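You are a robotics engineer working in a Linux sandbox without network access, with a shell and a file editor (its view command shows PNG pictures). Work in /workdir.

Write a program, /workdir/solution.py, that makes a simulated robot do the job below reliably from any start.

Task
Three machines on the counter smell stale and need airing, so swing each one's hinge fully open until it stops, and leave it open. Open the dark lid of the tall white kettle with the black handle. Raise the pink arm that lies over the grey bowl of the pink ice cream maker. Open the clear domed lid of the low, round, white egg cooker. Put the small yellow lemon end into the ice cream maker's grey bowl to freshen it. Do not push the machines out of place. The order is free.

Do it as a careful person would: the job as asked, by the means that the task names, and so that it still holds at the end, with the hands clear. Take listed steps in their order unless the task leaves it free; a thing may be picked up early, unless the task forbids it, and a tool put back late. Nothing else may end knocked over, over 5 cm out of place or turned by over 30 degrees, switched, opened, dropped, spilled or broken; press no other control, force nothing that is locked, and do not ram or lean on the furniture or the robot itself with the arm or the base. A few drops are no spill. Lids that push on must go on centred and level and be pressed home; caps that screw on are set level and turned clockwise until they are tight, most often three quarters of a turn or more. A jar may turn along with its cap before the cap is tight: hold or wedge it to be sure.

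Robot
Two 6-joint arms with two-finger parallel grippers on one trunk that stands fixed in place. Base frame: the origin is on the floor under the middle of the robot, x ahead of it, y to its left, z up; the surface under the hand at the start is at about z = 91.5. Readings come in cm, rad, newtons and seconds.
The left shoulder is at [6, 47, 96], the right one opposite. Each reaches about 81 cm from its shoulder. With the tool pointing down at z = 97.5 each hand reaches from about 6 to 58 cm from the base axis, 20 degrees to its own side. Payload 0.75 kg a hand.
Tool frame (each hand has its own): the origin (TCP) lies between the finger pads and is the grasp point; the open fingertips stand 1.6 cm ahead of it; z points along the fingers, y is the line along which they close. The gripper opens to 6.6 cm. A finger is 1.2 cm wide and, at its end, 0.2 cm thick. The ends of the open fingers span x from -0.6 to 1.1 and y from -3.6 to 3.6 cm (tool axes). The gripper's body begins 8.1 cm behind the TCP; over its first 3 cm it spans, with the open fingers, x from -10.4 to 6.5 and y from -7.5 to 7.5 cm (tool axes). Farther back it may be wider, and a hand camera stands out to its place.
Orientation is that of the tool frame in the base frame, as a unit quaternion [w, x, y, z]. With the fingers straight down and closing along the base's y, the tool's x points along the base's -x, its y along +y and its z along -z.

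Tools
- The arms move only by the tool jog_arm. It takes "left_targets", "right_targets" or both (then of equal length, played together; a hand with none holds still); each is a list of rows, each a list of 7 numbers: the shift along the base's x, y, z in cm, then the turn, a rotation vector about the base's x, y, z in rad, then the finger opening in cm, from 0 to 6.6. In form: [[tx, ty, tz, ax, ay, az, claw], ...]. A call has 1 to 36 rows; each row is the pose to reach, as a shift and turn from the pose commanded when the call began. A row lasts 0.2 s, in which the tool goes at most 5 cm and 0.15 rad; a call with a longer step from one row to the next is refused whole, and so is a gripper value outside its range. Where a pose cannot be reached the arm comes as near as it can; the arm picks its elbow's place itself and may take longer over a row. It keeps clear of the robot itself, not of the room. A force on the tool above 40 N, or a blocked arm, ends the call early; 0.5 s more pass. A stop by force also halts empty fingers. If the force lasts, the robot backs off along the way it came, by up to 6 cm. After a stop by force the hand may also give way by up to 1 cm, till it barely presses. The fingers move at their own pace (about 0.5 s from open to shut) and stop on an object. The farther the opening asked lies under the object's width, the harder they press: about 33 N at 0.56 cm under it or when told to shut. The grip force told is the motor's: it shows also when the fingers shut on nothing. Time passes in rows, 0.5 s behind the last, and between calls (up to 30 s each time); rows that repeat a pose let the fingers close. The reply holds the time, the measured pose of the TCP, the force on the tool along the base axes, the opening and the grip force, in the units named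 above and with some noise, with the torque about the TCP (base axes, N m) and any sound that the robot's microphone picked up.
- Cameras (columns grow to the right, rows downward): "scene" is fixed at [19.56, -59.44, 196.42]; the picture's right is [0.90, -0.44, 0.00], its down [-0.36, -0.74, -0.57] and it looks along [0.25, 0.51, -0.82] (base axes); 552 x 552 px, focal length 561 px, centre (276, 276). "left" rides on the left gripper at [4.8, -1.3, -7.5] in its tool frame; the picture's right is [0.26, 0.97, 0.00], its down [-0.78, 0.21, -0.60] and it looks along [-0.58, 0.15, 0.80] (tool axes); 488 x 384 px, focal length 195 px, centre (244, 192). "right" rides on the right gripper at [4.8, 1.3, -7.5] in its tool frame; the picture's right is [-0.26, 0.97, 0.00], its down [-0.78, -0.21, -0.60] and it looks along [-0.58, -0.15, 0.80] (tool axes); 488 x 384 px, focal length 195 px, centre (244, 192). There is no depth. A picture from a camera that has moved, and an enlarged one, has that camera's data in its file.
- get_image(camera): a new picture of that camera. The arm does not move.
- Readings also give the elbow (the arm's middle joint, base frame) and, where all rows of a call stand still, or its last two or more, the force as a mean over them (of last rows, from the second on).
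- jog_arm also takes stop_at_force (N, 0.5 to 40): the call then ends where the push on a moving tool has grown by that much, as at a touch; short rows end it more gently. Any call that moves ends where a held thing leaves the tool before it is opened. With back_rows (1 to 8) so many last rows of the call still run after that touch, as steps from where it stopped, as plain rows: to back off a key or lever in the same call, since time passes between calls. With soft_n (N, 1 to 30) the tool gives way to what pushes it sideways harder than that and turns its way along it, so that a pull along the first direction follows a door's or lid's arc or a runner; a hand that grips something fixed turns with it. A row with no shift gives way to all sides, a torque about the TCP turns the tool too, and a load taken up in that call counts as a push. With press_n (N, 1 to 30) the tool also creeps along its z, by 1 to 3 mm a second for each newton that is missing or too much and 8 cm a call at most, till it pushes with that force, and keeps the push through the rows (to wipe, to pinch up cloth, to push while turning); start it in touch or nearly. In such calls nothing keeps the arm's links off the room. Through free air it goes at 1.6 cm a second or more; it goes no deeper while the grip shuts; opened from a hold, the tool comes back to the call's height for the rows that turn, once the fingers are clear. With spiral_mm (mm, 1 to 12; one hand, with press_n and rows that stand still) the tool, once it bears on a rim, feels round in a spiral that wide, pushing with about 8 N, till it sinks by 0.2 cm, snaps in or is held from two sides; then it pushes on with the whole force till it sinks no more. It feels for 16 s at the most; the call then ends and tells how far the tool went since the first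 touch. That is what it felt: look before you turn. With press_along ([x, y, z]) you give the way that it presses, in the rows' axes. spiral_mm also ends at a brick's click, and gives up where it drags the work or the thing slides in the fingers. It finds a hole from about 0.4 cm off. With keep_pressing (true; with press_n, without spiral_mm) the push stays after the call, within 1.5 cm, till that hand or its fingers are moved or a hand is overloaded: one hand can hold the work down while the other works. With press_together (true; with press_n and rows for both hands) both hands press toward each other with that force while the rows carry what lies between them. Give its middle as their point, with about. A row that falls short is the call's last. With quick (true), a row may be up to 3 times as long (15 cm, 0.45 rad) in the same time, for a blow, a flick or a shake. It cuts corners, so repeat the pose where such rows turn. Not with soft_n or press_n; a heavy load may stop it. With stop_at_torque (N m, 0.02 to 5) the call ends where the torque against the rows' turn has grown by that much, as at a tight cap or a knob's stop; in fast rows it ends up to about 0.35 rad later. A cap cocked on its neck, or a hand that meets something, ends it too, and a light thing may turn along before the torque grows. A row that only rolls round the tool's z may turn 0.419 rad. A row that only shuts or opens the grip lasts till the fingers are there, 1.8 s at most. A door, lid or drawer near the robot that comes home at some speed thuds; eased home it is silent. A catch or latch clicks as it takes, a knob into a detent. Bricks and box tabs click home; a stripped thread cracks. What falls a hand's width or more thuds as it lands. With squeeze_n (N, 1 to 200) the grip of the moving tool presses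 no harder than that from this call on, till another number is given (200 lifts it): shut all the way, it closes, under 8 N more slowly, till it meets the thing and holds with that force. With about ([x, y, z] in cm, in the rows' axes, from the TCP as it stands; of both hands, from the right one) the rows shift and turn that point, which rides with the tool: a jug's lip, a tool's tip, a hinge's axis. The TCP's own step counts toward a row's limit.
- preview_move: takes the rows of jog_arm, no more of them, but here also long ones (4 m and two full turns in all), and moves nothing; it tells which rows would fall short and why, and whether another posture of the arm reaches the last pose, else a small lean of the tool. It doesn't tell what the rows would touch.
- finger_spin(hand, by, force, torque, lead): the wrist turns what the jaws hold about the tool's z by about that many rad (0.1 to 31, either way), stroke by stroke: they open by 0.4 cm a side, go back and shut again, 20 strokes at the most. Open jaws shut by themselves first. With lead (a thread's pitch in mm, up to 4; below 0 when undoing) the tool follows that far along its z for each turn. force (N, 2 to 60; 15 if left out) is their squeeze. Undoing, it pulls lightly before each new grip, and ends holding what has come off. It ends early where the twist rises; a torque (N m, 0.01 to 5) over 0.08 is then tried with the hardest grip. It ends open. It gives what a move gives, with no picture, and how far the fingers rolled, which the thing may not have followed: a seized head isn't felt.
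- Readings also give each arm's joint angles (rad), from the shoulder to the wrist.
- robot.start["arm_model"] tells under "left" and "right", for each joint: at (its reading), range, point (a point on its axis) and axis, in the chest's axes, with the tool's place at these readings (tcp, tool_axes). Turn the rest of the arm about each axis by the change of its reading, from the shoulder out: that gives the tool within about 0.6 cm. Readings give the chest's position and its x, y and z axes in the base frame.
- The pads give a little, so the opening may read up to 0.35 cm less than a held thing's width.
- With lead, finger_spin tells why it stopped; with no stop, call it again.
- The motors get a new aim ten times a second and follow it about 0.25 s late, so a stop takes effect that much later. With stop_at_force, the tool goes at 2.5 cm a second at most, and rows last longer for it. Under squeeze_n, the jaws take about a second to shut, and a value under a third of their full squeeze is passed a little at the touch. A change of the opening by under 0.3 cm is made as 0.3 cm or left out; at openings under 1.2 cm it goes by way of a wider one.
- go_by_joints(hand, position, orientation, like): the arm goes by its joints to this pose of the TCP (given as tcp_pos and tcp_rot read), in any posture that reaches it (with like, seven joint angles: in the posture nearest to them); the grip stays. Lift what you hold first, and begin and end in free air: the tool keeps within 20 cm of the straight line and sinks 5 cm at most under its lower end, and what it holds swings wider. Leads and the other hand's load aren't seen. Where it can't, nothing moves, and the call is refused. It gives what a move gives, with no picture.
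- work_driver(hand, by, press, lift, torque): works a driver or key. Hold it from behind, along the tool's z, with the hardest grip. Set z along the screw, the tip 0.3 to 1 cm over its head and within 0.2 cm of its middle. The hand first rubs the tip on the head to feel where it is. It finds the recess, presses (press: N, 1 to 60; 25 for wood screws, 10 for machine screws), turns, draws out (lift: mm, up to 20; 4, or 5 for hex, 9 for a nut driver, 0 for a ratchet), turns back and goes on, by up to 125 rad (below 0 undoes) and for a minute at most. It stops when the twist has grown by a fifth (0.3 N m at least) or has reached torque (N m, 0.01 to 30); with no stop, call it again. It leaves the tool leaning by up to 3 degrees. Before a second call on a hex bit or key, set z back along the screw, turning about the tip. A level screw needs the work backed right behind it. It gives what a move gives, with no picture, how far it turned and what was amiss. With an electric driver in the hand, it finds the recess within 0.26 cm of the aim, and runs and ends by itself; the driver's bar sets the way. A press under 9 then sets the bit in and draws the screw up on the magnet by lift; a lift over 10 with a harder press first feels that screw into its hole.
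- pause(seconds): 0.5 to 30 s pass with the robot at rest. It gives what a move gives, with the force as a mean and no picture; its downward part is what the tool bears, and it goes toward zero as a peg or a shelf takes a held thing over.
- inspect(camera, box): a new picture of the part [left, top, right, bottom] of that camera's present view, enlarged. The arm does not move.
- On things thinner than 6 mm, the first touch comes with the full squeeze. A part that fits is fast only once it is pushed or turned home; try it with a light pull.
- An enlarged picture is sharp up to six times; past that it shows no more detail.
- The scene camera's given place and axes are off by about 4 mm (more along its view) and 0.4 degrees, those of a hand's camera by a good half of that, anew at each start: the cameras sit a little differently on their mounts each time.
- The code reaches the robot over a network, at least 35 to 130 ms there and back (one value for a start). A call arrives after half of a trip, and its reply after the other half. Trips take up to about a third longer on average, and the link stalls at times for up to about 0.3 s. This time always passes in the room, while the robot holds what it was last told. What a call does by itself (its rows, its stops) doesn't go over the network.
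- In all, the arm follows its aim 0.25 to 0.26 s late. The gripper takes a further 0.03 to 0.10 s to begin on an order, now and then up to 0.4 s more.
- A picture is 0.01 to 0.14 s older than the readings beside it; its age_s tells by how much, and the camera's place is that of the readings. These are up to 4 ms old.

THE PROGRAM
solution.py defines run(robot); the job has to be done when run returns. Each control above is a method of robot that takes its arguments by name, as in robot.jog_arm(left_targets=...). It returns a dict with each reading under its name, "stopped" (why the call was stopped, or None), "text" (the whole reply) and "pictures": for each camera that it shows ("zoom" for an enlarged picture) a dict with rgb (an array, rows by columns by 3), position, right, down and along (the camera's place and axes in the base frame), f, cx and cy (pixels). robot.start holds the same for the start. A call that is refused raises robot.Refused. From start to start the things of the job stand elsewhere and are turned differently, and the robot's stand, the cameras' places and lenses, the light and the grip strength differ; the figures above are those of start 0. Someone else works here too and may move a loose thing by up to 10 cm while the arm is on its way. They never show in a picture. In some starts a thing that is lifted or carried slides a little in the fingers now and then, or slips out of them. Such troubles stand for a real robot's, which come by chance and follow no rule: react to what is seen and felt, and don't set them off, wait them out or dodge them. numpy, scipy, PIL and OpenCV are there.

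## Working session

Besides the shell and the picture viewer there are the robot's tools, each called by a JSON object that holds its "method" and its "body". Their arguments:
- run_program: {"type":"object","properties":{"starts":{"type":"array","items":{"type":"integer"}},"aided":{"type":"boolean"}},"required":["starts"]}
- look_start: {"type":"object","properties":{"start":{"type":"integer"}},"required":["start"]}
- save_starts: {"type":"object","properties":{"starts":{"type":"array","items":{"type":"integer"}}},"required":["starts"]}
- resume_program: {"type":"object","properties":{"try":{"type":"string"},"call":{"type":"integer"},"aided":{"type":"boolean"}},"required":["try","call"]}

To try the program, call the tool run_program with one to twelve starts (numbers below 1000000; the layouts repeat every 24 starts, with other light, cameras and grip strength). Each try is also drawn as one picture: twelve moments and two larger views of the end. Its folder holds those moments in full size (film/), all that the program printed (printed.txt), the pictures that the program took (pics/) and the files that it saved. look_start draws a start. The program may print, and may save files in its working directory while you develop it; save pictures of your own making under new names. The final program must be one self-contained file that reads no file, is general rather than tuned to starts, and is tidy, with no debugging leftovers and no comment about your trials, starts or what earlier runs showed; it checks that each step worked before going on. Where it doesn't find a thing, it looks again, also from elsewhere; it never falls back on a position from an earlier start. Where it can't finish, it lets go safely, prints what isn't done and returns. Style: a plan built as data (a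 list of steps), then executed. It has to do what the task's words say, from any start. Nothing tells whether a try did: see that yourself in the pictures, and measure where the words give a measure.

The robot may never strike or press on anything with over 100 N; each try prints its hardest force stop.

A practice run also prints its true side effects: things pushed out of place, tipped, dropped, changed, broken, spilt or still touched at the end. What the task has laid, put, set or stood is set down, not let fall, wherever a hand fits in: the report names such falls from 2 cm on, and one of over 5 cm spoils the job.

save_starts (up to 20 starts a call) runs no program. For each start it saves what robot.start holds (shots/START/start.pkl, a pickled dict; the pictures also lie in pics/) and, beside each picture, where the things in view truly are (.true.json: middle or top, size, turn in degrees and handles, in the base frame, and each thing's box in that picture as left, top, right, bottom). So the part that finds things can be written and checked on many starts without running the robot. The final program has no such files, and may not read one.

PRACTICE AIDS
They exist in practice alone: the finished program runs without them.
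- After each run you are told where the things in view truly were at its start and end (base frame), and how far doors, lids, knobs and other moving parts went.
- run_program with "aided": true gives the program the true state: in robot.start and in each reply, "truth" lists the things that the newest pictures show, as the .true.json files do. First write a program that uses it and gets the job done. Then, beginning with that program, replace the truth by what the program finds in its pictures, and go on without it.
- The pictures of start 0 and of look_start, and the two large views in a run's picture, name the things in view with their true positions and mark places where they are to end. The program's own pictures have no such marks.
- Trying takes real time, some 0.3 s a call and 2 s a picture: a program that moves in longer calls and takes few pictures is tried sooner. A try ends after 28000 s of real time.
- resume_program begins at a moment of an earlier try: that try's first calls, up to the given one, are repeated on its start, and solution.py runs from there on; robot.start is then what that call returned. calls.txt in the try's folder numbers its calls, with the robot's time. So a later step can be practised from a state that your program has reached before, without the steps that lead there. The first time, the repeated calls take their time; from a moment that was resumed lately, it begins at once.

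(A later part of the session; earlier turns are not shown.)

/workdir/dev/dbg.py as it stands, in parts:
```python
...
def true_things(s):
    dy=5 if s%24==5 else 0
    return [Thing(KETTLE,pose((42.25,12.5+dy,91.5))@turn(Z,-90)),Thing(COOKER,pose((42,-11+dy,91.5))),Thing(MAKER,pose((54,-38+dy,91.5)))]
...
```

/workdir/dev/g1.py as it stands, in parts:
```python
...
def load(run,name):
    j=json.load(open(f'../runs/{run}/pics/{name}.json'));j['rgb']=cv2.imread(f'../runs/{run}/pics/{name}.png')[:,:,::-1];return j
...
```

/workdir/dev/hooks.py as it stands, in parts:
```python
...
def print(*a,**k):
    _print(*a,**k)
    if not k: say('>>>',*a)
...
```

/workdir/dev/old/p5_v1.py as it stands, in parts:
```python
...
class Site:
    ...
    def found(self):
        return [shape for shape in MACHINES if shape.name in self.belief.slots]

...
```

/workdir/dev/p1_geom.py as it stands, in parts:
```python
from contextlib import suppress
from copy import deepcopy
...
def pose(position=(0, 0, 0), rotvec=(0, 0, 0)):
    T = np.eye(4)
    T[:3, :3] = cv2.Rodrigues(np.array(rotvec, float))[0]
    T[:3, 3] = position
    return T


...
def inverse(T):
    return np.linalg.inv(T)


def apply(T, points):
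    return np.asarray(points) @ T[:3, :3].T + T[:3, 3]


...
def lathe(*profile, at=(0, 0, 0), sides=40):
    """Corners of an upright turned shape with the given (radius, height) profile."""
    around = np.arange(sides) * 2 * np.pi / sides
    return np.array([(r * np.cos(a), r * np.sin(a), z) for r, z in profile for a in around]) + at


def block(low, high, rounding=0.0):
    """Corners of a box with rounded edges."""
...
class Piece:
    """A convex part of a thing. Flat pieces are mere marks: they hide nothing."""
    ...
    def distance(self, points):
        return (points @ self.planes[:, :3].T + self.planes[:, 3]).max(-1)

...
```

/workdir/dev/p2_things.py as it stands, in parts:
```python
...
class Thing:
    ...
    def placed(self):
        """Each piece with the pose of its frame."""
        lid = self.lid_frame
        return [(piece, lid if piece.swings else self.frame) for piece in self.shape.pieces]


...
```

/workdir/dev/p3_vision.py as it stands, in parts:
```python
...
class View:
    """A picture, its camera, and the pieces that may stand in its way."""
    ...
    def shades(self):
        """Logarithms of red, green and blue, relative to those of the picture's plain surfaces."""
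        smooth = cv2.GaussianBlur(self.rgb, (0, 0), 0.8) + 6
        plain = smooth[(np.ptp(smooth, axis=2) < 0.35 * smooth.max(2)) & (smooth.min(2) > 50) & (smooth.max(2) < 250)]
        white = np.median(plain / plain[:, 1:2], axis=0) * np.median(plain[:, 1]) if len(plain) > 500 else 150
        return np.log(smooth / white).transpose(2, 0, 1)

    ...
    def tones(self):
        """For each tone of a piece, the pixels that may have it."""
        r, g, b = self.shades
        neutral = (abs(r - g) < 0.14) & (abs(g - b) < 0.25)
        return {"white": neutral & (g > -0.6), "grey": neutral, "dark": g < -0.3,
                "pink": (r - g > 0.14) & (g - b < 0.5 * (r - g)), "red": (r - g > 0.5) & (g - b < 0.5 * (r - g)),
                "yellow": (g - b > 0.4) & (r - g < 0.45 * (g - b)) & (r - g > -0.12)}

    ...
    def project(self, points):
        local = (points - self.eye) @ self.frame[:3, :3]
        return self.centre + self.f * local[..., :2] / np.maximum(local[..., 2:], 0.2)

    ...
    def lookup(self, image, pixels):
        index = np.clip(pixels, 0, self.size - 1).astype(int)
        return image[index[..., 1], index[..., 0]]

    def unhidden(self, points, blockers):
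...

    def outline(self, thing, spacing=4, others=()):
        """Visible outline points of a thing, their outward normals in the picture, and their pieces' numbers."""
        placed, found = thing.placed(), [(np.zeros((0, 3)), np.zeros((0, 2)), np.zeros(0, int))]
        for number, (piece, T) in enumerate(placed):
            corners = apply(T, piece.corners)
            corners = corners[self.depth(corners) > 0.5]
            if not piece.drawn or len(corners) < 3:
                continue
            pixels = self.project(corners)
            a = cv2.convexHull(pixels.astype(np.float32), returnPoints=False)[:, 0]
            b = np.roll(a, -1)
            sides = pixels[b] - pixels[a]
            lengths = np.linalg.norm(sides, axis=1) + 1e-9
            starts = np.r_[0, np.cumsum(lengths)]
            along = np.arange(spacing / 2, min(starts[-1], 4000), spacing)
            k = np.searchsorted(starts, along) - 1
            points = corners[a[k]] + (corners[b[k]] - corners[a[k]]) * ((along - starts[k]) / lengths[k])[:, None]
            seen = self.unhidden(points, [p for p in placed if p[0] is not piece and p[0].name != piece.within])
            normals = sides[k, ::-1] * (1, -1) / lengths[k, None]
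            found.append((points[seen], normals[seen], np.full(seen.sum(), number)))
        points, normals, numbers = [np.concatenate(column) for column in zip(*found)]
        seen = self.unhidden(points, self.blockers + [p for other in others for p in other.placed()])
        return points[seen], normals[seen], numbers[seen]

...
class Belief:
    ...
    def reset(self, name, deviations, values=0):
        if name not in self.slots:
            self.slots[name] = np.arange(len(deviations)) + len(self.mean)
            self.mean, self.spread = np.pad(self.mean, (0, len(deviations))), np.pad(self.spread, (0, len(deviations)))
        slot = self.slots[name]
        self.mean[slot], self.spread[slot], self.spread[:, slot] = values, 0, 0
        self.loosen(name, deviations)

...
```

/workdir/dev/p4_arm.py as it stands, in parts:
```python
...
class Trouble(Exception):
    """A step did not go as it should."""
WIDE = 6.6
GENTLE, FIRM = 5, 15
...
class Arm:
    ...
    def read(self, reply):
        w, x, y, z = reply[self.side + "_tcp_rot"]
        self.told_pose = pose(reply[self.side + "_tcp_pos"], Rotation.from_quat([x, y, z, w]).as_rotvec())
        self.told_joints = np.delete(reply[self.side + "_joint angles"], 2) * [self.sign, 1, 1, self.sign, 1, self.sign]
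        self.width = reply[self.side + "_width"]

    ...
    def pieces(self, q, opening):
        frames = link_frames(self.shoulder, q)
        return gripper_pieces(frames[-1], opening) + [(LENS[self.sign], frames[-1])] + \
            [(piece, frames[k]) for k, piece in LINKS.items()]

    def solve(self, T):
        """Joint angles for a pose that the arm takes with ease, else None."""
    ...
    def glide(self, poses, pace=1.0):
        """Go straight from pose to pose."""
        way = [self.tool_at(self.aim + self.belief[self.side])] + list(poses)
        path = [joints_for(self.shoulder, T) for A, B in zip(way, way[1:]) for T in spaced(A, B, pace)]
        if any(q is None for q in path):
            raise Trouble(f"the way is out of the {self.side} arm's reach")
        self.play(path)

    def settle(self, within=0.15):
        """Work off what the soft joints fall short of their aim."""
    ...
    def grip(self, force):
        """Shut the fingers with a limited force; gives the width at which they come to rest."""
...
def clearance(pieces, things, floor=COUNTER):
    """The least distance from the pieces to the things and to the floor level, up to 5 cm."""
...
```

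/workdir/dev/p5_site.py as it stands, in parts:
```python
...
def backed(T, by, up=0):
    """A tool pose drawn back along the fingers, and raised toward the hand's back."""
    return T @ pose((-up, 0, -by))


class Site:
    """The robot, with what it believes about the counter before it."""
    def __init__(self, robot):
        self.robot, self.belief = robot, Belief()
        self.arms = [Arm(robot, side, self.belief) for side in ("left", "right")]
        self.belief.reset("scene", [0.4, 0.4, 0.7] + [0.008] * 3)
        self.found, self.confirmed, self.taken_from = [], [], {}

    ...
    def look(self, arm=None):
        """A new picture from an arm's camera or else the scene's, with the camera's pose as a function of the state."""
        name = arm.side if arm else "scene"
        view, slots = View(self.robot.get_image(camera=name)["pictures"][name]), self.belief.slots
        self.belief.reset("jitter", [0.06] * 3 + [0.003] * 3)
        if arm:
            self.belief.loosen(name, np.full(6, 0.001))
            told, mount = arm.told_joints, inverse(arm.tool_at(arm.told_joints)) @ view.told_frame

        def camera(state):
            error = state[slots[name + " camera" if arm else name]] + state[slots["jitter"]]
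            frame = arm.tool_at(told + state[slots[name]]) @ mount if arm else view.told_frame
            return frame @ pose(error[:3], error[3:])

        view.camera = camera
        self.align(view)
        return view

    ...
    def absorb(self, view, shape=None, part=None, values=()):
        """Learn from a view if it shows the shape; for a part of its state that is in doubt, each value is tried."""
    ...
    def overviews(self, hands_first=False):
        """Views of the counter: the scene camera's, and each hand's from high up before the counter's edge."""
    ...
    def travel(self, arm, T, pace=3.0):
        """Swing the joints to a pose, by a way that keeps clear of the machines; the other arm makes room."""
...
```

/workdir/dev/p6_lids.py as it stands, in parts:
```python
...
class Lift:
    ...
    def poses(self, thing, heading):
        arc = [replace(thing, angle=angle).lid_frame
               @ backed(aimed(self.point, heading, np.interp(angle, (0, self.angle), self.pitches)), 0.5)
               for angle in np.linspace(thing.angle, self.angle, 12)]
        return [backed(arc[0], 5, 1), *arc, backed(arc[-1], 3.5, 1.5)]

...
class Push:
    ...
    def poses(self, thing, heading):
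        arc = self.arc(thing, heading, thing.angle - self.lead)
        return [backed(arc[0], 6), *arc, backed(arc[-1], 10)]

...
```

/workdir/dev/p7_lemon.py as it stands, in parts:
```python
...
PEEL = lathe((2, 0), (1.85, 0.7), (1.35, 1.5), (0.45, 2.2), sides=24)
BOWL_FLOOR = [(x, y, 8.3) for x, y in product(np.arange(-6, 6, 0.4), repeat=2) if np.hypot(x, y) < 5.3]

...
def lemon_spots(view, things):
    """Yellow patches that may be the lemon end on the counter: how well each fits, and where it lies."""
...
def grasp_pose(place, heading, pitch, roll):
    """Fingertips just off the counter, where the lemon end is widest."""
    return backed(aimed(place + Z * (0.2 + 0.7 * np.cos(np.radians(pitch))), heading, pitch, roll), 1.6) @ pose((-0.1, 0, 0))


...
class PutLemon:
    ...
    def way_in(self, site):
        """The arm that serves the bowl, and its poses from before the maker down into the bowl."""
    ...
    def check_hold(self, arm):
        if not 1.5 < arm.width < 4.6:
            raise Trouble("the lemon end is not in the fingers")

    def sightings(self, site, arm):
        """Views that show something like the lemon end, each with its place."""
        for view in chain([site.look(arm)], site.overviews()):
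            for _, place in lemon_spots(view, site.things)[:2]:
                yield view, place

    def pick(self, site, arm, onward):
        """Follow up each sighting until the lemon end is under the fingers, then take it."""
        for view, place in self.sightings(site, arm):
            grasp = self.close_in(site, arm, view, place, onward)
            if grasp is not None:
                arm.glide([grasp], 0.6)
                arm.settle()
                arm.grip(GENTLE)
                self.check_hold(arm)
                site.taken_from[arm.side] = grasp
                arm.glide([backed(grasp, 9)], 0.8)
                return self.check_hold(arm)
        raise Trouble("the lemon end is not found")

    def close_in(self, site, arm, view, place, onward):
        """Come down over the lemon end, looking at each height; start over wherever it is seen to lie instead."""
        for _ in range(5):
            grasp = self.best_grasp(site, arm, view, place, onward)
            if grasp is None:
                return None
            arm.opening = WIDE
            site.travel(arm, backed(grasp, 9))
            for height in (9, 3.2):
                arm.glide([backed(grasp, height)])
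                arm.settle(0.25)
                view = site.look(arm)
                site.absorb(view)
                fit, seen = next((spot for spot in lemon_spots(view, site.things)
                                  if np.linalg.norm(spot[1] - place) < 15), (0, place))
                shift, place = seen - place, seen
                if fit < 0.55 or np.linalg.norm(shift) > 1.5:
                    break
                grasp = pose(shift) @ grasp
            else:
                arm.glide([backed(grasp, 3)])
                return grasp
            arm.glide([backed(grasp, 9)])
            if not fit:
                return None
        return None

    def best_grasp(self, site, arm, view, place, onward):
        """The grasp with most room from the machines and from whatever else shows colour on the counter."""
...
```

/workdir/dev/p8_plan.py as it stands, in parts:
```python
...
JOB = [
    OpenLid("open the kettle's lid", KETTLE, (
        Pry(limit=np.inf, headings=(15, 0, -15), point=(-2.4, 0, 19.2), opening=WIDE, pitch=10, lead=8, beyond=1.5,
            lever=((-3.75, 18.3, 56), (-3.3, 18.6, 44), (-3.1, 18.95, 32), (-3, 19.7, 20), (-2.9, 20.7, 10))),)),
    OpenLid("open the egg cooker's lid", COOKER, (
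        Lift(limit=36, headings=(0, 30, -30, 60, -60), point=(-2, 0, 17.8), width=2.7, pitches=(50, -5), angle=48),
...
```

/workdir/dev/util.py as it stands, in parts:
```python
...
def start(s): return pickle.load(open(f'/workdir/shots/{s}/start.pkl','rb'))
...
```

{"method": "run_program", "body": {"starts": [5,1,6,8], "aided": true}}

```text
start 5: the program ran to its end; ended at 273 s after 108 calls; force stops 0; side effects: none; picture: runs/016_start5/film.png
truly, at the start (base frame, cm): kettle lid middle [42.3, 17.2, 111.4], turned to -0.0 degrees (shut 0.0, open 82.0); ice cream maker arm middle [57.5, -33.0, 112.1], turned to -0.0 degrees (shut 0.0, open 95.0); egg cooker lid middle [41.9, -6.0, 104.7], turned to -0.0 degrees (shut 0.0, open 100.0); lemon end middle [33.3, -34.9, 92.6], turned -51.0 degrees; freezer bowl middle [52.1, -33.0, 103.0], turned -90.0 degrees; brown egg middle [32.0, -47.1, 94.1], turned 57.0 degrees; brown egg middle [32.0, -52.3, 94.1], turned 57.0 degrees; brown egg middle [38.4, -47.1, 94.1], turned 57.0 degrees; carrot end middle [36.0, 42.5, 93.5], turned 90.0 degrees; brown egg middle [38.4, -52.3, 94.1], turned 57.0 degrees; brown egg middle [32.0, -57.5, 94.1], turned 57.0 degrees; scrap dish middle [36.0, 40.5, 93.3], turned 90.0 degrees; egg tray middle [35.5, -52.0, 92.6], turned 90.0 degrees; brown egg middle [38.4, -57.5, 94.1], turned 57.0 degrees; ice cream maker switch middle [43.6, -38.2, 94.9], turned to -0.0 degrees (shut 0.0, open 18.0); ice cream dasher middle [54.0, -33.0, 103.5], turned to 0.0 degrees (shut 0.0, open 360.0)
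truly, at the end (base frame, cm): kettle lid middle [42.4, 12.0, 117.1], turned to 81.9 degrees (shut 0.0, open 82.0); ice cream maker arm middle [66.3, -33.0, 118.9], turned to 95.0 degrees (shut 0.0, open 95.0); egg cooker lid middle [58.0, -6.1, 107.1], turned to 100.0 degrees (shut 0.0, open 100.0); freezer bowl middle [52.1, -33.0, 103.0], turned -90.0 degrees; brown egg middle [32.0, -47.1, 94.1], turned 57.0 degrees; brown egg middle [32.0, -52.3, 94.1], turned 57.0 degrees; carrot end middle [36.0, 42.5, 93.5], turned 90.0 degrees; brown egg middle [32.0, -57.5, 94.1], turned 57.0 degrees; scrap dish middle [36.0, 40.5, 93.3], turned 90.0 degrees; brown egg middle [38.4, -47.1, 94.1], turned 57.0 degrees; egg tray middle [35.5, -52.0, 92.6], turned 90.0 degrees; brown egg middle [38.4, -52.3, 94.1], turned 57.0 degrees; brown egg middle [38.4, -57.5, 94.1], turned 57.0 degrees; ice cream maker switch middle [43.6, -38.2, 94.9], turned to -0.0 degrees (shut 0.0, open 18.0); dishwasher tablet middle [50.5, 41.2, 92.9], turned 110.0 degrees; tablet dish middle [50.5, 41.2, 92.7], turned 90.0 degrees
truly, parts that move: kettle lid turns from 0 (shut) to 82 (open) degrees: -0 at the start, -0 to 82 on the way, 81.9 at the end; ice cream maker arm turns from 0 (shut) to 95 (open) degrees: -0 at the start, -0 to 95 on the way, 95 at the end; egg cooker lid turns from 0 (shut) to 100 (open) degrees: -0 at the start, -0 to 100 on the way, 100 at the end; ice cream maker switch turns from 0 (shut) to 18 (open) degrees: -0 at the start, -0 to -0 on the way, -0 at the end; ice cream dasher turns from 0 (shut) to 360 (open) degrees: 0 at the start, 0 to 0 on the way, 0 at the end; popcorn popper hood turns from 0 (shut) to 95 (open) degrees: -0 at the start, -0 to -0 on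 the way, -0 at the end; popcorn popper switch turns from 0 (shut) to 18 (open) degrees: -0 at the start, -0 to -0 on the way, -0 at the end; egg cooker switch turns from 0 (shut) to 18 (open) degrees: -0 at the start, -0 to -0 on the way, -0 at the end
Done: find the machines
Done: open the kettle's lid
Done: open the egg cooker's lid
Done: raise the ice cream maker's arm
Done: put the lemon end into the ice cream maker's bowl
Done: draw the hands back

start 1: the program ran to its end; ended at 266 s after 104 calls; force stops 0; side effects: none; picture: runs/016_start1/film.png
truly, at the start (base frame, cm): kettle lid middle [42.3, 12.2, 111.4], turned to -0.0 degrees (shut 0.0, open 82.0); ice cream maker arm middle [57.5, -38.0, 112.1], turned to -0.0 degrees (shut 0.0, open 95.0); egg cooker lid middle [41.9, -11.0, 104.7], turned to -0.0 degrees (shut 0.0, open 100.0); lemon end middle [32.5, -33.4, 92.6], turned 95.0 degrees; freezer bowl middle [52.1, -38.0, 103.0], turned -90.0 degrees; brown egg middle [32.0, -52.1, 94.1], turned 57.0 degrees; brown egg middle [38.4, -52.1, 94.1], turned 57.0 degrees; brown egg middle [32.0, -57.3, 94.1], turned 57.0 degrees; carrot end middle [36.0, 37.5, 93.5], turned 90.0 degrees; ice cream maker switch middle [43.6, -43.2, 94.9], turned to -0.0 degrees (shut 0.0, open 18.0); brown egg middle [38.4, -57.3, 94.1], turned 57.0 degrees; egg tray middle [35.5, -57.0, 92.6], turned 90.0 degrees; scrap dish middle [36.0, 35.5, 93.3], turned 90.0 degrees; brown egg middle [32.0, -62.5, 94.1], turned 57.0 degrees; brown egg middle [38.4, -62.5, 94.1], turned 57.0 degrees; ice cream dasher middle [54.0, -38.0, 103.5], turned to 0.0 degrees (shut 0.0, open 360.0)
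truly, at the end (base frame, cm): kettle lid middle [42.3, 7.1, 117.1], turned to 81.9 degrees (shut 0.0, open 82.0); ice cream maker arm middle [66.3, -38.0, 118.9], turned to 95.0 degrees (shut 0.0, open 95.0); egg cooker lid middle [57.6, -10.9, 107.1], turned to 100.0 degrees (shut 0.0, open 100.0); lemon end middle [56.3, -38.9, 100.0], turned 76.0 degrees; freezer bowl middle [52.1, -38.0, 103.0], turned -90.0 degrees; brown egg middle [32.0, -52.1, 94.1], turned 57.0 degrees; brown egg middle [32.0, -57.3, 94.1], turned 57.0 degrees; brown egg middle [38.4, -52.1, 94.1], turned 57.0 degrees; carrot end middle [36.0, 37.5, 93.5], turned 90.0 degrees; brown egg middle [32.0, -62.5, 94.1], turned 57.0 degrees; egg tray middle [35.5, -57.0, 92.6], turned 90.0 degrees; scrap dish middle [36.0, 35.5, 93.3], turned 90.0 degrees; brown egg middle [38.4, -57.3, 94.1], turned 57.0 degrees; ice cream maker switch middle [43.6, -43.2, 94.9], turned to -0.0 degrees (shut 0.0, open 18.0); brown egg middle [38.4, -62.5, 94.1], turned 57.0 degrees; dishwasher tablet middle [50.5, 36.2, 92.9], turned 110.0 degrees
truly, parts that move: kettle lid turns from 0 (shut) to 82 (open) degrees: -0 at the start, -0 to 82 on the way, 81.9 at the end; ice cream maker arm turns from 0 (shut) to 95 (open) degrees: -0 at the start, -0 to 95 on the way, 95 at the end; egg cooker lid turns from 0 (shut) to 100 (open) degrees: -0 at the start, -0 to 100 on the way, 100 at the end; ice cream maker switch turns from 0 (shut) to 18 (open) degrees: -0 at the start, -0 to -0 on the way, -0 at the end; ice cream dasher turns from 0 (shut) to 360 (open) degrees: 0 at the start, 0 to 0 on the way, 0 at the end; popcorn popper hood turns from 0 (shut) to 95 (open) degrees: -0 at the start, -0 to -0 on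 the way, -0 at the end; popcorn popper switch turns from 0 (shut) to 18 (open) degrees: -0 at the start, -0 to -0 on the way, -0 at the end; kettle switch turns from 0 (shut) to 14 (open) degrees: -0 at the start, -0 to -0 on the way, 0 at the end
Done: find the machines
Done: open the kettle's lid
Done: open the egg cooker's lid
Done: raise the ice cream maker's arm
Done: put the lemon end into the ice cream maker's bowl
Done: draw the hands back

start 6: the program ran to its end; ended at 278 s after 117 calls; force stops 0; side effects: none; picture: runs/016_start6/film.png
truly, at the start (base frame, cm): kettle lid middle [42.3, 12.2, 111.4], turned to -0.0 degrees (shut 0.0, open 82.0); ice cream maker arm middle [57.5, -38.0, 112.1], turned to -0.0 degrees (shut 0.0, open 95.0); egg cooker lid middle [41.9, -11.0, 104.7], turned to -0.0 degrees (shut 0.0, open 100.0); lemon end middle [32.2, -31.3, 92.6], turned 123.0 degrees; freezer bowl middle [52.1, -38.0, 103.0], turned -90.0 degrees; brown egg middle [32.0, -52.1, 94.1], turned 57.0 degrees; brown egg middle [38.4, -52.1, 94.1], turned 57.0 degrees; brown egg middle [32.0, -57.3, 94.1], turned 57.0 degrees; carrot end middle [36.0, 37.5, 93.5], turned 90.0 degrees; ice cream maker switch middle [43.6, -43.2, 94.9], turned to -0.0 degrees (shut 0.0, open 18.0); brown egg middle [38.4, -57.3, 94.1], turned 57.0 degrees; egg tray middle [35.5, -57.0, 92.6], turned 90.0 degrees; scrap dish middle [36.0, 35.5, 93.3], turned 90.0 degrees; brown egg middle [32.0, -62.5, 94.1], turned 57.0 degrees; brown egg middle [38.4, -62.5, 94.1], turned 57.0 degrees; ice cream dasher middle [54.0, -38.0, 103.5], turned to 0.0 degrees (shut 0.0, open 360.0)
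truly, at the end (base frame, cm): kettle lid middle [42.3, 7.2, 117.1], turned to 81.8 degrees (shut 0.0, open 82.0); ice cream maker arm middle [66.3, -38.0, 118.9], turned to 95.0 degrees (shut 0.0, open 95.0); egg cooker lid middle [57.7, -11.1, 107.1], turned to 100.0 degrees (shut 0.0, open 100.0); lemon end middle [56.3, -39.0, 100.0], turned 129.0 degrees; freezer bowl middle [52.1, -38.0, 103.0], turned -90.0 degrees; brown egg middle [32.0, -52.1, 94.1], turned 57.0 degrees; brown egg middle [32.0, -57.3, 94.1], turned 57.0 degrees; carrot end middle [36.0, 37.5, 93.5], turned 90.0 degrees; brown egg middle [38.4, -52.1, 94.1], turned 57.0 degrees; brown egg middle [32.0, -62.5, 94.1], turned 57.0 degrees; scrap dish middle [36.0, 35.5, 93.3], turned 90.0 degrees; egg tray middle [35.5, -57.0, 92.6], turned 90.0 degrees; brown egg middle [38.4, -57.3, 94.1], turned 57.0 degrees; ice cream maker switch middle [43.6, -43.2, 94.9], turned to -0.0 degrees (shut 0.0, open 18.0); brown egg middle [38.4, -62.5, 94.1], turned 57.0 degrees; dishwasher tablet middle [50.5, 36.2, 92.9], turned 110.0 degrees
truly, parts that move: kettle lid turns from 0 (shut) to 82 (open) degrees: -0 at the start, -0 to 82 on the way, 81.8 at the end; ice cream maker arm turns from 0 (shut) to 95 (open) degrees: -0 at the start, -0 to 95 on the way, 95 at the end; egg cooker lid turns from 0 (shut) to 100 (open) degrees: -0 at the start, -0 to 100 on the way, 100 at the end; ice cream maker switch turns from 0 (shut) to 18 (open) degrees: -0 at the start, -0 to -0 on the way, -0 at the end; ice cream dasher turns from 0 (shut) to 360 (open) degrees: 0 at the start, 0 to 0 on the way, 0 at the end; popcorn popper hood turns from 0 (shut) to 95 (open) degrees: -0 at the start, -0 to -0 on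 the way, -0 at the end; popcorn popper switch turns from 0 (shut) to 18 (open) degrees: -0 at the start, -0 to -0 on the way, -0 at the end; kettle switch turns from 0 (shut) to 14 (open) degrees: -0 at the start, -0 to -0 on the way, 0 at the end
Done: find the machines
Done: open the kettle's lid
Done: open the egg cooker's lid
Done: raise the ice cream maker's arm
Done: put the lemon end into the ice cream maker's bowl
Done: draw the hands back

start 8: the program ran to its end; ended at 277 s after 114 calls; force stops 0; side effects: none; picture: runs/016_start8/film.png
truly, at the start (base frame, cm): kettle lid middle [42.3, 12.2, 111.4], turned to -0.0 degrees (shut 0.0, open 82.0); ice cream maker arm middle [57.5, -38.0, 112.1], turned to -0.0 degrees (shut 0.0, open 95.0); egg cooker lid middle [41.9, -11.0, 104.7], turned to -0.0 degrees (shut 0.0, open 100.0); lemon end middle [31.7, -38.0, 92.6], turned -109.0 degrees; freezer bowl middle [52.1, -38.0, 103.0], turned -90.0 degrees; brown egg middle [32.0, -52.1, 94.1], turned 57.0 degrees; brown egg middle [38.4, -52.1, 94.1], turned 57.0 degrees; brown egg middle [32.0, -57.3, 94.1], turned 57.0 degrees; carrot end middle [36.0, 37.5, 93.5], turned 90.0 degrees; ice cream maker switch middle [43.6, -43.2, 94.9], turned to -0.0 degrees (shut 0.0, open 18.0); brown egg middle [38.4, -57.3, 94.1], turned 57.0 degrees; egg tray middle [35.5, -57.0, 92.6], turned 90.0 degrees; scrap dish middle [36.0, 35.5, 93.3], turned 90.0 degrees; brown egg middle [32.0, -62.5, 94.1], turned 57.0 degrees; brown egg middle [38.4, -62.5, 94.1], turned 57.0 degrees; ice cream dasher middle [54.0, -38.0, 103.5], turned to 0.0 degrees (shut 0.0, open 360.0)
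truly, at the end (base frame, cm): kettle lid middle [42.3, 7.1, 117.1], turned to 81.9 degrees (shut 0.0, open 82.0); ice cream maker arm middle [66.3, -38.0, 118.9], turned to 95.0 degrees (shut 0.0, open 95.0); egg cooker lid middle [57.7, -10.8, 107.1], turned to 100.0 degrees (shut 0.0, open 100.0); lemon end middle [56.1, -38.8, 100.0], turned -117.0 degrees; freezer bowl middle [52.1, -38.0, 103.0], turned -90.0 degrees; brown egg middle [32.0, -52.1, 94.1], turned 57.0 degrees; brown egg middle [32.0, -57.3, 94.1], turned 57.0 degrees; brown egg middle [38.4, -52.1, 94.1], turned 57.0 degrees; brown egg middle [32.0, -62.5, 94.1], turned 57.0 degrees; egg tray middle [35.5, -57.0, 92.6], turned 90.0 degrees; carrot end middle [36.0, 37.5, 93.5], turned 90.0 degrees; brown egg middle [38.4, -57.3, 94.1], turned 57.0 degrees; ice cream maker switch middle [43.6, -43.2, 94.9], turned to -0.0 degrees (shut 0.0, open 18.0); scrap dish middle [36.0, 35.5, 93.3], turned 90.0 degrees; brown egg middle [38.4, -62.5, 94.1], turned 57.0 degrees; ice cream dasher middle [58.0, -38.0, 123.2], turned to 0.0 degrees (shut 0.0, open 360.0)
truly, parts that move: kettle lid turns from 0 (shut) to 82 (open) degrees: -0 at the start, -0 to 82 on the way, 81.9 at the end; ice cream maker arm turns from 0 (shut) to 95 (open) degrees: -0 at the start, -0 to 95 on the way, 95 at the end; egg cooker lid turns from 0 (shut) to 100 (open) degrees: -0 at the start, -0 to 100 on the way, 100 at the end; ice cream maker switch turns from 0 (shut) to 18 (open) degrees: -0 at the start, -0 to -0 on the way, -0 at the end; ice cream dasher turns from 0 (shut) to 360 (open) degrees: 0 at the start, 0 to 0 on the way, 0 at the end; popcorn popper hood turns from 0 (shut) to 95 (open) degrees: -0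 at the start, -0 to -0 on the way, -0 at the end; popcorn popper switch turns from 0 (shut) to 18 (open) degrees: -0 at the start, -0 to -0 on the way, -0 at the end; kettle switch turns from 0 (shut) to 14 (open) degrees: -0 at the start, -0 to -0 on the way, 0 at the end
Done: find the machines
Done: open the kettle's lid
Done: open the egg cooker's lid
Done: raise the ice cream maker's arm
Done: put the lemon end into the ice cream maker's bowl
Done: draw the hands back
```

```bash
cd /workdir; cat runs/016_start5/trace.txt | cut -c1-200 | grep -v '>>> Done'; for s in 1 6 8; do echo == $s; grep -E 'NOT SEEN|release|grip|joints|search|!|spots' runs/016_start$s/trace.txt | cut -c1-150; done
```

```text
      search kettle 0.37 [ 42.   20.4 272. ]
      search egg cooker 0.24 [41.4 25.6 32. ]
      search ice cream maker 0.40 [ 53.6 -32.4   0. ]
   16 look 1 right ok 48
      search egg cooker 0.38 [42.  -6.4  0. ]
      found [('kettle', [42.2, 17.7, 269.5, 0.1]), ('ice cr', [54.0, -33.1, -1.0, -0.0]), ('egg co', [42.3, -6.2, -0.4, -0.0])] [{'ice': 0.87, 'egg': 0.64}]
   26 look 2 left ok 150 (next 128) kettle [0.74, 0.84] [ 42.09  17.42 269.73   0.14] (-0.0, [42.2, 11.3, 111.4])
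   32 look 3 left ok 188 kettle [0.68, 0.79] [ 42.02  17.25 269.54  -0.02] (-0.0, [42.2, 11.3, 111.4])
        settled left [ 43.13  20.93 115.35] err [ 0.03  0.02 -0.11] w 6.61
        settled left [ 42.76  13.75 123.52] err [ 0.01 -0.02  0.13] w 6.61
   57 look 4 left ok 149 (next 140) kettle [0.71, 0.83] [ 42.14  17.04 270.21  82.19] (81.9, [42.3, 11.2, 111.4])
   66 look 5 right ok 235 (next 200) egg co [0.77, 0.61] [41.85 -6.2   0.05  0.16] (-0.0, [50.8, -6.0, 99.3])
   70 look 6 right ok 248 egg co [0.8, 0.65] [41.81 -6.16  0.04  0.06] (-0.0, [50.8, -6.0, 99.3])
        settled right [ 39.58  -6.28 109.64] err [ 0.04  0.04 -0.06] w 5.21
        grip right [ 39.65  -6.32 109.64] err [ 0.11 -0.01 -0.05] w 2.69 14.1
        release right [ 50.51  -6.38 114.48] err [0.02 0.02 0.17] w 2.69
   91 look 7 right ok 234 (next 216) egg co [0.75, 0.67] [41.93 -6.34  1.29 45.09] (46.6, [51.0, -5.9, 99.3])
   99 look 8 right NOT SEEN 171 egg co [0.22, 0.69] [42.07 -6.19  1.26 45.25] (46.6, [51.0, -5.9, 99.3])
        settled right [ 34.38  -7.78 107.75] err [-0.05 -0.09  0.16] w 0.0
        settled right [ 57.87  -6.38 111.34] err [0.09 0.02 0.08] w 0.0
  131 look 9 right ok 227 (next 218) egg co [0.76, 0.64] [42.03 -6.08 -0.07 99.98] (100.0, [51.1, -6.0, 99.3])
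  136 look 10 right ok 153 (next 78) ice cr [0.8, 0.9] [ 53.83 -32.94  -0.4    0.02] (-0.0, [65.0, -33.0, 111.5])
  140 look 11 right ok 115 ice cr [0.85, 0.87] [ 53.8  -32.9   -0.27  -0.02] (-0.0, [65.0, -33.0, 111.5])
        settled right [ 50.03 -32.83 112.74] err [0.01 0.05 0.13] w 6.54
        grip right [ 50.03 -32.9  112.69] err [ 0.02 -0.02  0.08] w 5.18 14.8
        release right [ 56.57 -32.96 124.11] err [-0.19 -0.04  0.11] w 5.18
  158 look 12 right ok 169 (next 142) ice cr [0.81, 0.89] [ 53.83 -32.81  -0.21  55.66] (54.9, [65.0, -33.0, 111.5])
  163 look 13 right ok 52 ice cr [0.81, 0.69] [ 53.91 -32.75  -0.14  55.84] (54.9, [65.0, -33.0, 111.5])
        settled right [ 52.89 -37.86 123.06] err [ 0.13  0.   -0.04] w 6.58
        settled right [ 66.05 -36.42 126.44] err [-0.05  0.05  0.12] w 6.61
  183 look 14 right ok 178 (next 158) ice cr [0.79, 0.84] [ 53.83 -32.79  -0.37  95.9 ] (95.0, [65.0, -33.0, 111.5])
  194 look 15 right ok 166 ice cr [0.8, 0.2] [ 53.81 -32.82  -0.38  95.95] (95.0, [65.0, -33.0, 111.5])
      in bowl False
      spots 16 [(0.88, [33.1, -34.58])] [33.3, -34.9, 92.6]
      grasp (array([  25.,   -6.,  122.,    0.,   64., -110.]), array([-0.,  0., -1.]), 'room 3.6')
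        settled right [ 33.14 -34.65 102.26] err [ 0.11 -0.14 -0.04] w 6.58
  201 look 17 right ok 39
      spots 17 [(0.94, [33.08, -34.62])] [33.3, -34.9, 92.6]
        settled right [ 33.08 -34.65  96.55] err [ 0.07 -0.1   0.05] w 6.58
  204 look 18 right NOT SEEN 7
      spots 18 [(0.96, [33.12, -34.63])] [33.3, -34.9, 92.6]
        settled right [ 33.17 -34.49  93.29] err [ 0.12  0.07 -0.01] w 6.58
        grip right [ 33.3  -34.3   93.39] err [0.25 0.26 0.09] w 3.64 4.6
  222 look 19 right ok 132 ice cr [0.84, 0.34] [ 53.81 -32.82  -0.32  95.99] (95.0, [65.0, -33.0, 111.5])
        settled right [ 55.46 -33.54 107.95] err [-0.04 -0.09 -0.05] w 3.64
        release right [ 55.48 -33.79 102.67] err [-0.21 -0.27  0.17] w 3.64
  245 look 20 right ok 179 ice cr [0.83, 0.25] [ 53.8  -32.83  -0.31  96.04] (95.0, [65.0, -33.0, 111.5])
      in bowl True
  254 look 21 right ok 169 (next 147) ice cr [0.79, 0.83] [ 53.81 -32.82  -0.33  96.  ] (95.0, [65.0, -33.0, 111.5])
  259 look 22 right ok 203 (next 195) egg co [0.72, 0.62] [ 42.14  -5.79   0.   100.07] (100.0, [51.1, -6.0, 99.3])
  268 look 23 left ok 146 (next 129) kettle [0.69, 0.84] [ 42.13  17.51 270.29  82.5 ] (81.9, [42.3, 11.2, 111.4])
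joints [ 0.7 -0.5 -0.2 -1.2  1.5  2.7] [-0.8 -0.4  0.4  2.1 -0.5 -1.1]
== 1
      search kettle 0.32 [ 43.  13. 272.]
      search egg cooker 0.42 [ 42.6 -11.  184. ]
      search ice cream maker 0.43 [ 54.4 -37.6   0. ]
        grip right [ 39.23 -10.92 109.48] err [-0.13  0.19 -0.21] w 2.72 12.5
        release right [ 50.27 -10.72 114.25] err [-0.04  0.13 -0.11] w 2.72
   92 look 7 right NOT SEEN 155 egg co [0.0, 0.68] [ 41.68 -10.89   0.46  48.17] (49.3, [50.8, -10.9, 99.3])
        grip right [ 49.94 -37.45 112.5 ] err [-0.08  0.18 -0.1 ] w 5.19 13.3
        release right [ 56.61 -37.41 123.95] err [-0.16  0.18 -0.06] w 5.19
      spots 15 [(0.87, [32.38, -33.03])] [32.5, -33.4, 92.6]
      spots 16 [(0.93, [32.35, -33.09])] [32.5, -33.4, 92.6]
  199 look 17 right NOT SEEN -inf
      spots 17 [(0.96, [32.3, -33.09])] [32.5, -33.4, 92.6]
        grip right [ 32.17 -33.16  93.24] err [-0.02 -0.06 -0.06] w 3.63 3.7
        release right [ 55.55 -38.25 102.9 ] err [-0.19 -0.04  0.4 ] w 3.64
joints [ 1.6 -0.2 -0.1 -3.2  1.8 -3. ] [-1.1 -0.5  0.8  4.1 -0.7 -3. ]
== 6
      search kettle 0.28 [ 41.6  11.6 272. ]
      search egg cooker 0.44 [ 42. -11.   0.]
      search ice cream maker 0.42 [ 53.6 -38.    0. ]
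        grip right [ 38.86 -10.83 109.51] err [-0.02  0.05 -0.17] w 2.73 13.6
        release right [ 49.69 -10.67 114.41] err [-0.15  0.06  0.06] w 2.73
   96 look 7 right NOT SEEN 147 egg co [0.0, 0.67] [ 41.4  -10.49   0.41  46.81] (48.6, [50.8, -11.0, 99.3])
        grip right [ 49.66 -37.45 112.65] err [-0.13  0.01  0.06] w 5.18 13.8
        release right [ 56.29 -37.33 124.19] err [-0.25  0.07  0.19] w 5.18
      spots 15 [(0.86, [31.94, -30.86])] [32.2, -31.3, 92.6]
      spots 16 [(0.92, [31.95, -30.85])] [32.2, -31.3, 92.6]
  201 look 17 right NOT SEEN -inf
      spots 17 [(0.73, [36.71, -32.18])] [37.4, -32.8, 92.6]
      spots 18 [(0.97, [37.15, -32.22])] [37.4, -32.8, 92.6]
      spots 19 [(0.96, [37.14, -32.24])] [37.4, -32.8, 92.6]
        grip right [ 36.96 -31.98  93.59] err [0.23 0.02 0.2 ] w 3.53 4.6
        release right [ 55.62 -38.18 102.78] err [-0.09 -0.24  0.28] w 3.53
joints [ 2.  -0.1 -0.  -3.3  3.1 -2.3] [ 0.1 -0.6  0.7  1.5 -0.7  1.4]
== 8
      search kettle 0.29 [ 42.6  12.2 272. ]
      search egg cooker 0.40 [ 42.4 -11.6   0. ]
      search ice cream maker 0.42 [ 54.4 -38.4   0. ]
        grip right [ 39.32 -11.15 109.4 ] err [-0.04  0.16 -0.29] w 2.7 12.5
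        release right [ 50.26 -11.42 114.1 ] err [-0.05  0.03 -0.26] w 2.64
   94 look 7 right NOT SEEN 173 egg co [0.0, 0.74] [ 41.57 -11.3   -1.21  47.81] (48.9, [50.8, -11.0, 99.3])
        grip right [ 49.28 -38.35 112.97] err [0.16 0.07 0.35] w 5.18 12.9
        release right [ 55.75 -38.35 124.04] err [-0.11  0.18  0.04] w 5.18
      spots 15 [(0.9, [30.5, -38.0])] [31.7, -38.0, 92.6]
      spots 16 [(0.94, [30.51, -38.01])] [31.7, -38.0, 92.6]
  200 look 17 right NOT SEEN -inf
      spots 17 [(0.96, [35.6, -39.43])] [36.9, -39.3, 92.6]
      spots 18 [(0.94, [35.63, -39.45])] [36.9, -39.3, 92.6]
      spots 19 [(0.95, [35.68, -39.48])] [36.9, -39.3, 92.6]
        grip right [ 35.74 -39.45  93.35] err [0.16 0.01 0.05] w 3.72 5.3
        release right [ 54.63 -39.05 102.64] err [-0.05  0.18  0.14] w 3.72
joints [-2.2 -0.   0.5  3.6 -1.9  3.4] [-1.3 -0.2  0.1  1.8  3.5  0.6]
```

View /workdir/runs/016_start5/film.png

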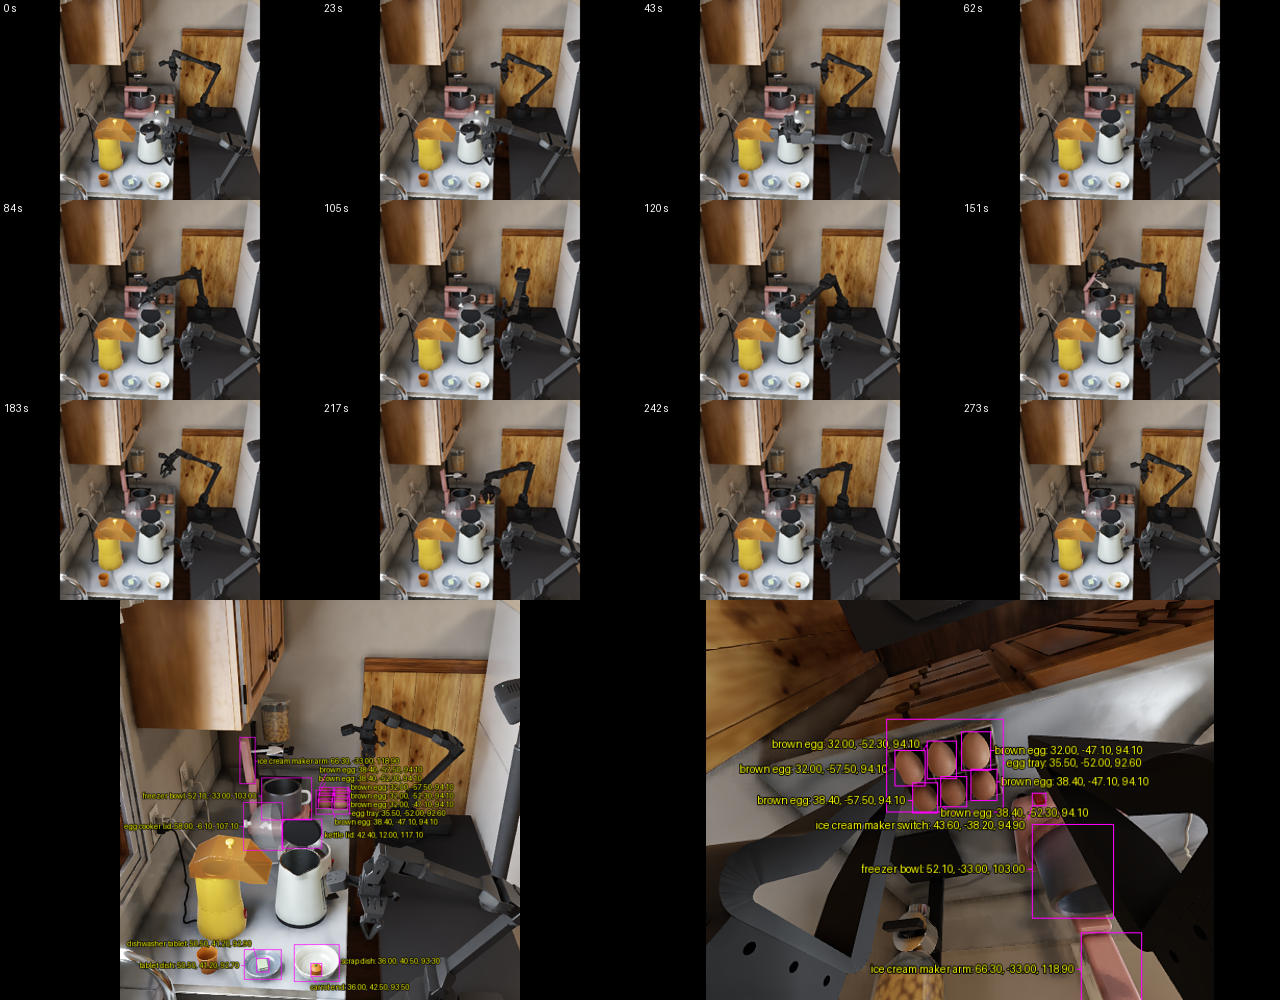

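```bash
cd /workdir/dev && cat > full.py <<'EOF'
exec(''.join(open('/workdir/dev/'+f).read() for f in('p1_geom.py','p2_things.py','p3_vision.py','p4_arm.py','p5_site.py','p6_lids.py','p7_lemon.py','p8_plan.py','dbg.py')))
class R0:
    class Refused(Exception): pass
    def __init__(s,n=0): s.start=pickle.load(open(f'/workdir/shots/{n}/start.pkl','rb'))
def true_site(n=0,opened=True):
    site=Site(R0(n))
    for t,yaw in zip(true_things(n),(-90,0,0)):
        site.belief.reset(t.shape.name,[.1,.1,.5,.5],[*t.frame[:2,3],yaw,t.shape.travel*opened]);site.found.append(t.shape);site.confirmed.append(t.shape)
    return site
EOF
cat > d9.py <<'EOF'
exec(open('full.py').read())
site=true_site(0);step=JOB[-1];arm,poses=step.way_in(site);onward=arm.solve(poses[0])
v=View(site.robot.start['pictures']['scene'])
EGGS=[Piece('egg',lathe((1.2,91.8),(2.3,94),(1.2,96.9),at=(x,y,0))) for x in(32,38.4) for y in(-52.1,-57.3,-62.5)]+[Piece('tray',block((28.8,-65.3,91),(42.2,-48.9,93.8)))]
t0=time.time()
xs=np.arange(29,56,2.);print('     ',*['%7.0f'%x for x in xs])
for y in np.arange(-12,-50,-2.5):
    row=[]
    for x in xs:
        p=np.array([x,y,91.5]);pts=PEEL+p
        if min(pc.distance(apply(inverse(T),pts)).min() for t in site.things for pc,T in t.placed() if not pc.flat)<0 or min(e.distance(pts).min() for e in EGGS)<0: row.append('      #');continue
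        g=step.best_grasp(site,arm,v,p,onward)
        if g is None: row.append('   ----');continue
        P=arm.pieces(arm.solve(g),WIDE);pts=np.vstack([apply(T,pc.skin) for pc,T in P])
        e=min(e.distance(pts).min() for e in EGGS)
        row.append(' %2.0f/%.1f'%(np.degrees(np.arcsin(-g[2,2]-1e-9)),clearance(P,site.things,0)) if e>.3 else ' %2.0f/EGG'%np.degrees(np.arcsin(-g[2,2]-1e-9)))
    print('%5.1f'%y,*row)
print(time.time()-t0)
EOF
OMP_NUM_THREADS=1 python3 d9.py
```

```text
           29      31      33      35      37      39      41      43      45      47      49      51      53      55
-12.0  76/2.7  62/2.3       #       #       #       #       #       #       #       #       #       #    ----    ----
-14.5  76/2.8  76/2.1       #       #       #       #       #       #       #       #       #       #    ----    ----
-17.0  90/2.1  76/2.5  62/2.3       #       #       #       #       #       #       #       #    ----    ----    ----
-19.5  90/2.5  76/3.5  76/2.7  62/2.4  62/1.6       #       #       #       #    ----    ----    ----    ----    ----
-22.0  90/3.5  90/2.8  90/2.6  76/2.4  76/2.5  76/2.2  76/1.8  76/1.8  76/1.5  76/1.4    ----    ----    ----    ----
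-24.5  90/4.9  90/2.6  90/2.6  90/3.4  90/3.1  76/2.3  90/1.5  90/1.9  90/1.4  90/1.4  90/0.6    ----    ----    ----
-27.0  90/5.0  90/4.0  90/3.0  90/2.6  90/2.6  90/2.6  76/2.1  90/1.6  76/1.6       #       #       #       #       #
-29.5  90/5.0  90/5.0  90/5.0  90/4.4  90/3.5  90/2.3  76/2.8  62/1.6       #       #       #       #       #       #
-32.0  90/5.0  90/5.0  90/5.0  90/3.4  90/2.7  76/3.1  62/2.7       #       #       #       #       #       #       #
-34.5  90/5.0  90/5.0  90/4.0  76/4.2  76/2.3  62/2.7  62/1.7       #       #       #       #       #       #       #
-37.0  90/5.0  90/5.0  90/4.3  76/3.2  76/3.1  62/3.1  62/1.1       #       #       #       #       #       #       #
-39.5  90/5.0  90/5.0  90/4.0  90/2.6  76/3.6  76/2.5  62/1.9       #       #       #       #       #       #       #
-42.0  90/5.0  90/5.0  90/3.3  90/3.0  76/3.8  76/2.9  62/2.5       #       #       #       #       #       #       #
-44.5  90/EGG  90/5.0  90/EGG  76/2.5  76/3.0  62/2.5  62/EGG       #       #       #       #       #       #       #
-47.0       #       #       #       #       #       #       #  62/EGG       #       #       #       #       #       #
-49.5       #       #       #       #       #       #       #       #  62/EGG  62/EGG  62/1.0  62/1.2  62/1.2  62/1.2
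42.65122032165527
```

```bash
cd /workdir/dev && python3 - <<'EOF'
def sub(f,a,b):
    s=open(f).read();assert s.count(a)==1,(f,a,s.count(a));open(f,'w').write(s.replace(a,b))
s=open('p7_lemon.py').read()
i=s.index('    def sightings(')
s=s[:i]+'''    def pick(self, site, arm, onward):
        """Follow up each sighting, in view after view, until the lemon end is under the fingers; then take it."""
        for view in chain([site.look(arm)], site.overviews()):
            for _, place in lemon_spots(view, site.things)[:2]:
                grasp = self.close_in(site, arm, place, onward)
                if grasp is not None:
                    arm.glide([grasp], 0.6)
                    arm.settle()
                    arm.grip(GENTLE)
                    self.check_hold(arm)
                    site.taken_from[arm.side] = grasp
                    arm.glide([backed(grasp, 9)], 0.8)
                    return self.check_hold(arm)
        raise Trouble("the lemon end is not found")

    def close_in(self, site, arm, place, onward):
        """Come down over the lemon end, looking at each height; start over wherever it is seen to lie instead."""
        for _ in range(5):
            grasp = self.best_grasp(site, arm, place, onward)
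            if grasp is None:
                return None
            arm.opening = WIDE
            site.travel(arm, backed(grasp, 9))
            for height in (9, 3.2):
                arm.glide([backed(grasp, height)])
                arm.settle(0.25)
                view = site.look(arm)
                site.absorb(view)
                fit, seen = next((spot for spot in lemon_spots(view, site.things)
                                  if np.linalg.norm(spot[1] - place) < 15), (0, place))
                shift, place = seen - place, seen
                if fit < 0.55 or np.linalg.norm(shift) > 1.5:
                    break
                grasp = pose(shift) @ grasp
            else:
                arm.glide([backed(grasp, 3)])
                return grasp
            arm.glide([backed(grasp, 9)])
            if not fit:
                return None
        return None

    def best_grasp(self, site, arm, place, onward):
        """The grasp with most room from the machines and from whatever else the last pictures show nearby."""
        grasps = [grasp_pose(place, heading, pitch, roll)
                  for pitch, roll, heading in product((90, 76, 62), (0, 180), range(-180, 180, 15))]
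        around = np.vstack([apply(grasp, AROUND_FINGERS) for grasp in grasps])
        bare = np.any([view.shows_bare(around) for view in site.recent], axis=0).reshape(len(grasps), -1)
        things, best, best_score = site.things, None, -np.inf
        for grasp, crowding in zip(grasps, 1 - bare.mean(1)):
            joints = [arm.solve(backed(grasp, height)) for height in (0, 4.5, 9)]
            if any(q is None for q in joints):
                continue
            cost = 5 * crowding + 1.2 * np.linalg.norm(grasp[:2, 2]) + 0.15 * np.abs(joints[0] - onward)[3:].sum()
            if 2.5 - cost > best_score:
                room = min(clearance(arm.pieces(q, WIDE), things, 0) for q in joints)
                if room > 0.3 and min(room, 2.5) - cost > best_score:
                    best, best_score = grasp, min(room, 2.5) - cost
        return best
'''
s=s.replace('''BOWL_FLOOR =''','''AROUND_FINGERS = [(x * (1 - z / 3), y * (1 - z / 12), z)
                  for x, y, z in product((-1.3, 0, 1.3), (-5.2, -4.4, -3.6, 3.6, 4.4, 5.2), (0.8, -2.5))]
BOWL_FLOOR =''')
open('p7_lemon.py','w').write(s)
sub('p3_vision.py','''    def outline(self, thing''','''    def shows_bare(self, points):
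        """For each point, whether it is seen against nothing but the pale counter or the lemon end."""
        bare = self.tones["grey"] & (self.shades[1] > -0.7) | self.tones["yellow"]
        return self.lookup(bare, self.project(points)) & self.unhidden(points, self.blockers)

    def outline(self, thing''')
sub('p5_site.py','''self.taken_from = [], [], {}''','''self.taken_from, self.recent = [], [], {}, deque(maxlen=8)''')
sub('p5_site.py','''        view.camera = camera
''','''        view.camera = camera
        self.recent.append(view)
''')
sub('p1_geom.py','from contextlib','from collections import deque\nfrom contextlib')
sub('d9.py',"v=View(site.robot.start['pictures']['scene'])","""L=pickle.load(open('../runs/016_start1/log.pkl','rb'))
for e in L[8:16]:
    v=View(e['p']);v.frame=e['frame'];x=e.get('after',e['mean'])
    v.blockers=[pl for a in site.arms for pl in a.pieces(e['arms'][a.side][0]+x[e['slots'][a.side]],e['arms'][a.side][1]) if pl[0].distance(apply(inverse(pl[1]),v.eye))>.8];site.recent.append(v)""")
sub('d9.py','site,arm,v,p','site,arm,p')
sub('d9.py','np.arange(-12,-50,-2.5)','(-24,-30,-36,-42,-43,-44,-45,-46)')
sub('d9.py','29,56,2.','29,46,2.')
sub('d9.py',"%np.degrees(np.arcsin(-g[2,2]-1e-9)))","%np.degrees(np.arcsin(-g[2,2]-1e-9))+'%.1f'%e)")
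EOF
OMP_NUM_THREADS=1 python3 d9.py; grep -n get_image ../runs/016_start1/calls.txt | sed -n 13,18p
```

```text
           29      31      33      35      37      39      41      43      45
-24.0  90/2.8  90/2.6  76/2.9  90/2.7  90/2.6  76/2.4  90/1.8  90/1.8  90/1.6
-30.0  90/5.0  90/5.0  90/5.0  90/4.6  90/3.2  76/2.8  76/2.5       #       #
-36.0  90/5.0  90/5.0  90/3.4  90/3.4  76/2.3  62/2.8  62/1.4       #       #
-42.0  90/5.0  90/5.0  90/4.9  90/3.0  90/2.9  76/2.9  62/2.5       #       #
-43.0  90/5.0  90/5.0  90/5.0  90/2.7  76/3.4  76/2.9  62/2.7       #       #
-44.0  90/5.0  90/5.0  90/5.0  90/4.3  76/4.9  76/2.9  62/2.7       #       #
-45.0  90/5.0  90/EGG-0.3  90/EGG-0.2  90/EGG-0.3  76/EGG-0.0  76/EGG-0.0  62/EGG-0.2       #       #
-46.0  90/5.0  90/EGG0.2  90/EGG-0.8  90/EGG-1.0  62/EGG-0.5  76/EGG-0.9  62/EGG-1.4       #       #
15.324080467224121
55:55 155.0 s get_image
66:66 178.1 s get_image
69:69 189.4 s get_image
71:71 192.1 s get_image
75:75 197.0 s get_image
77:77 199.5 s get_image
```

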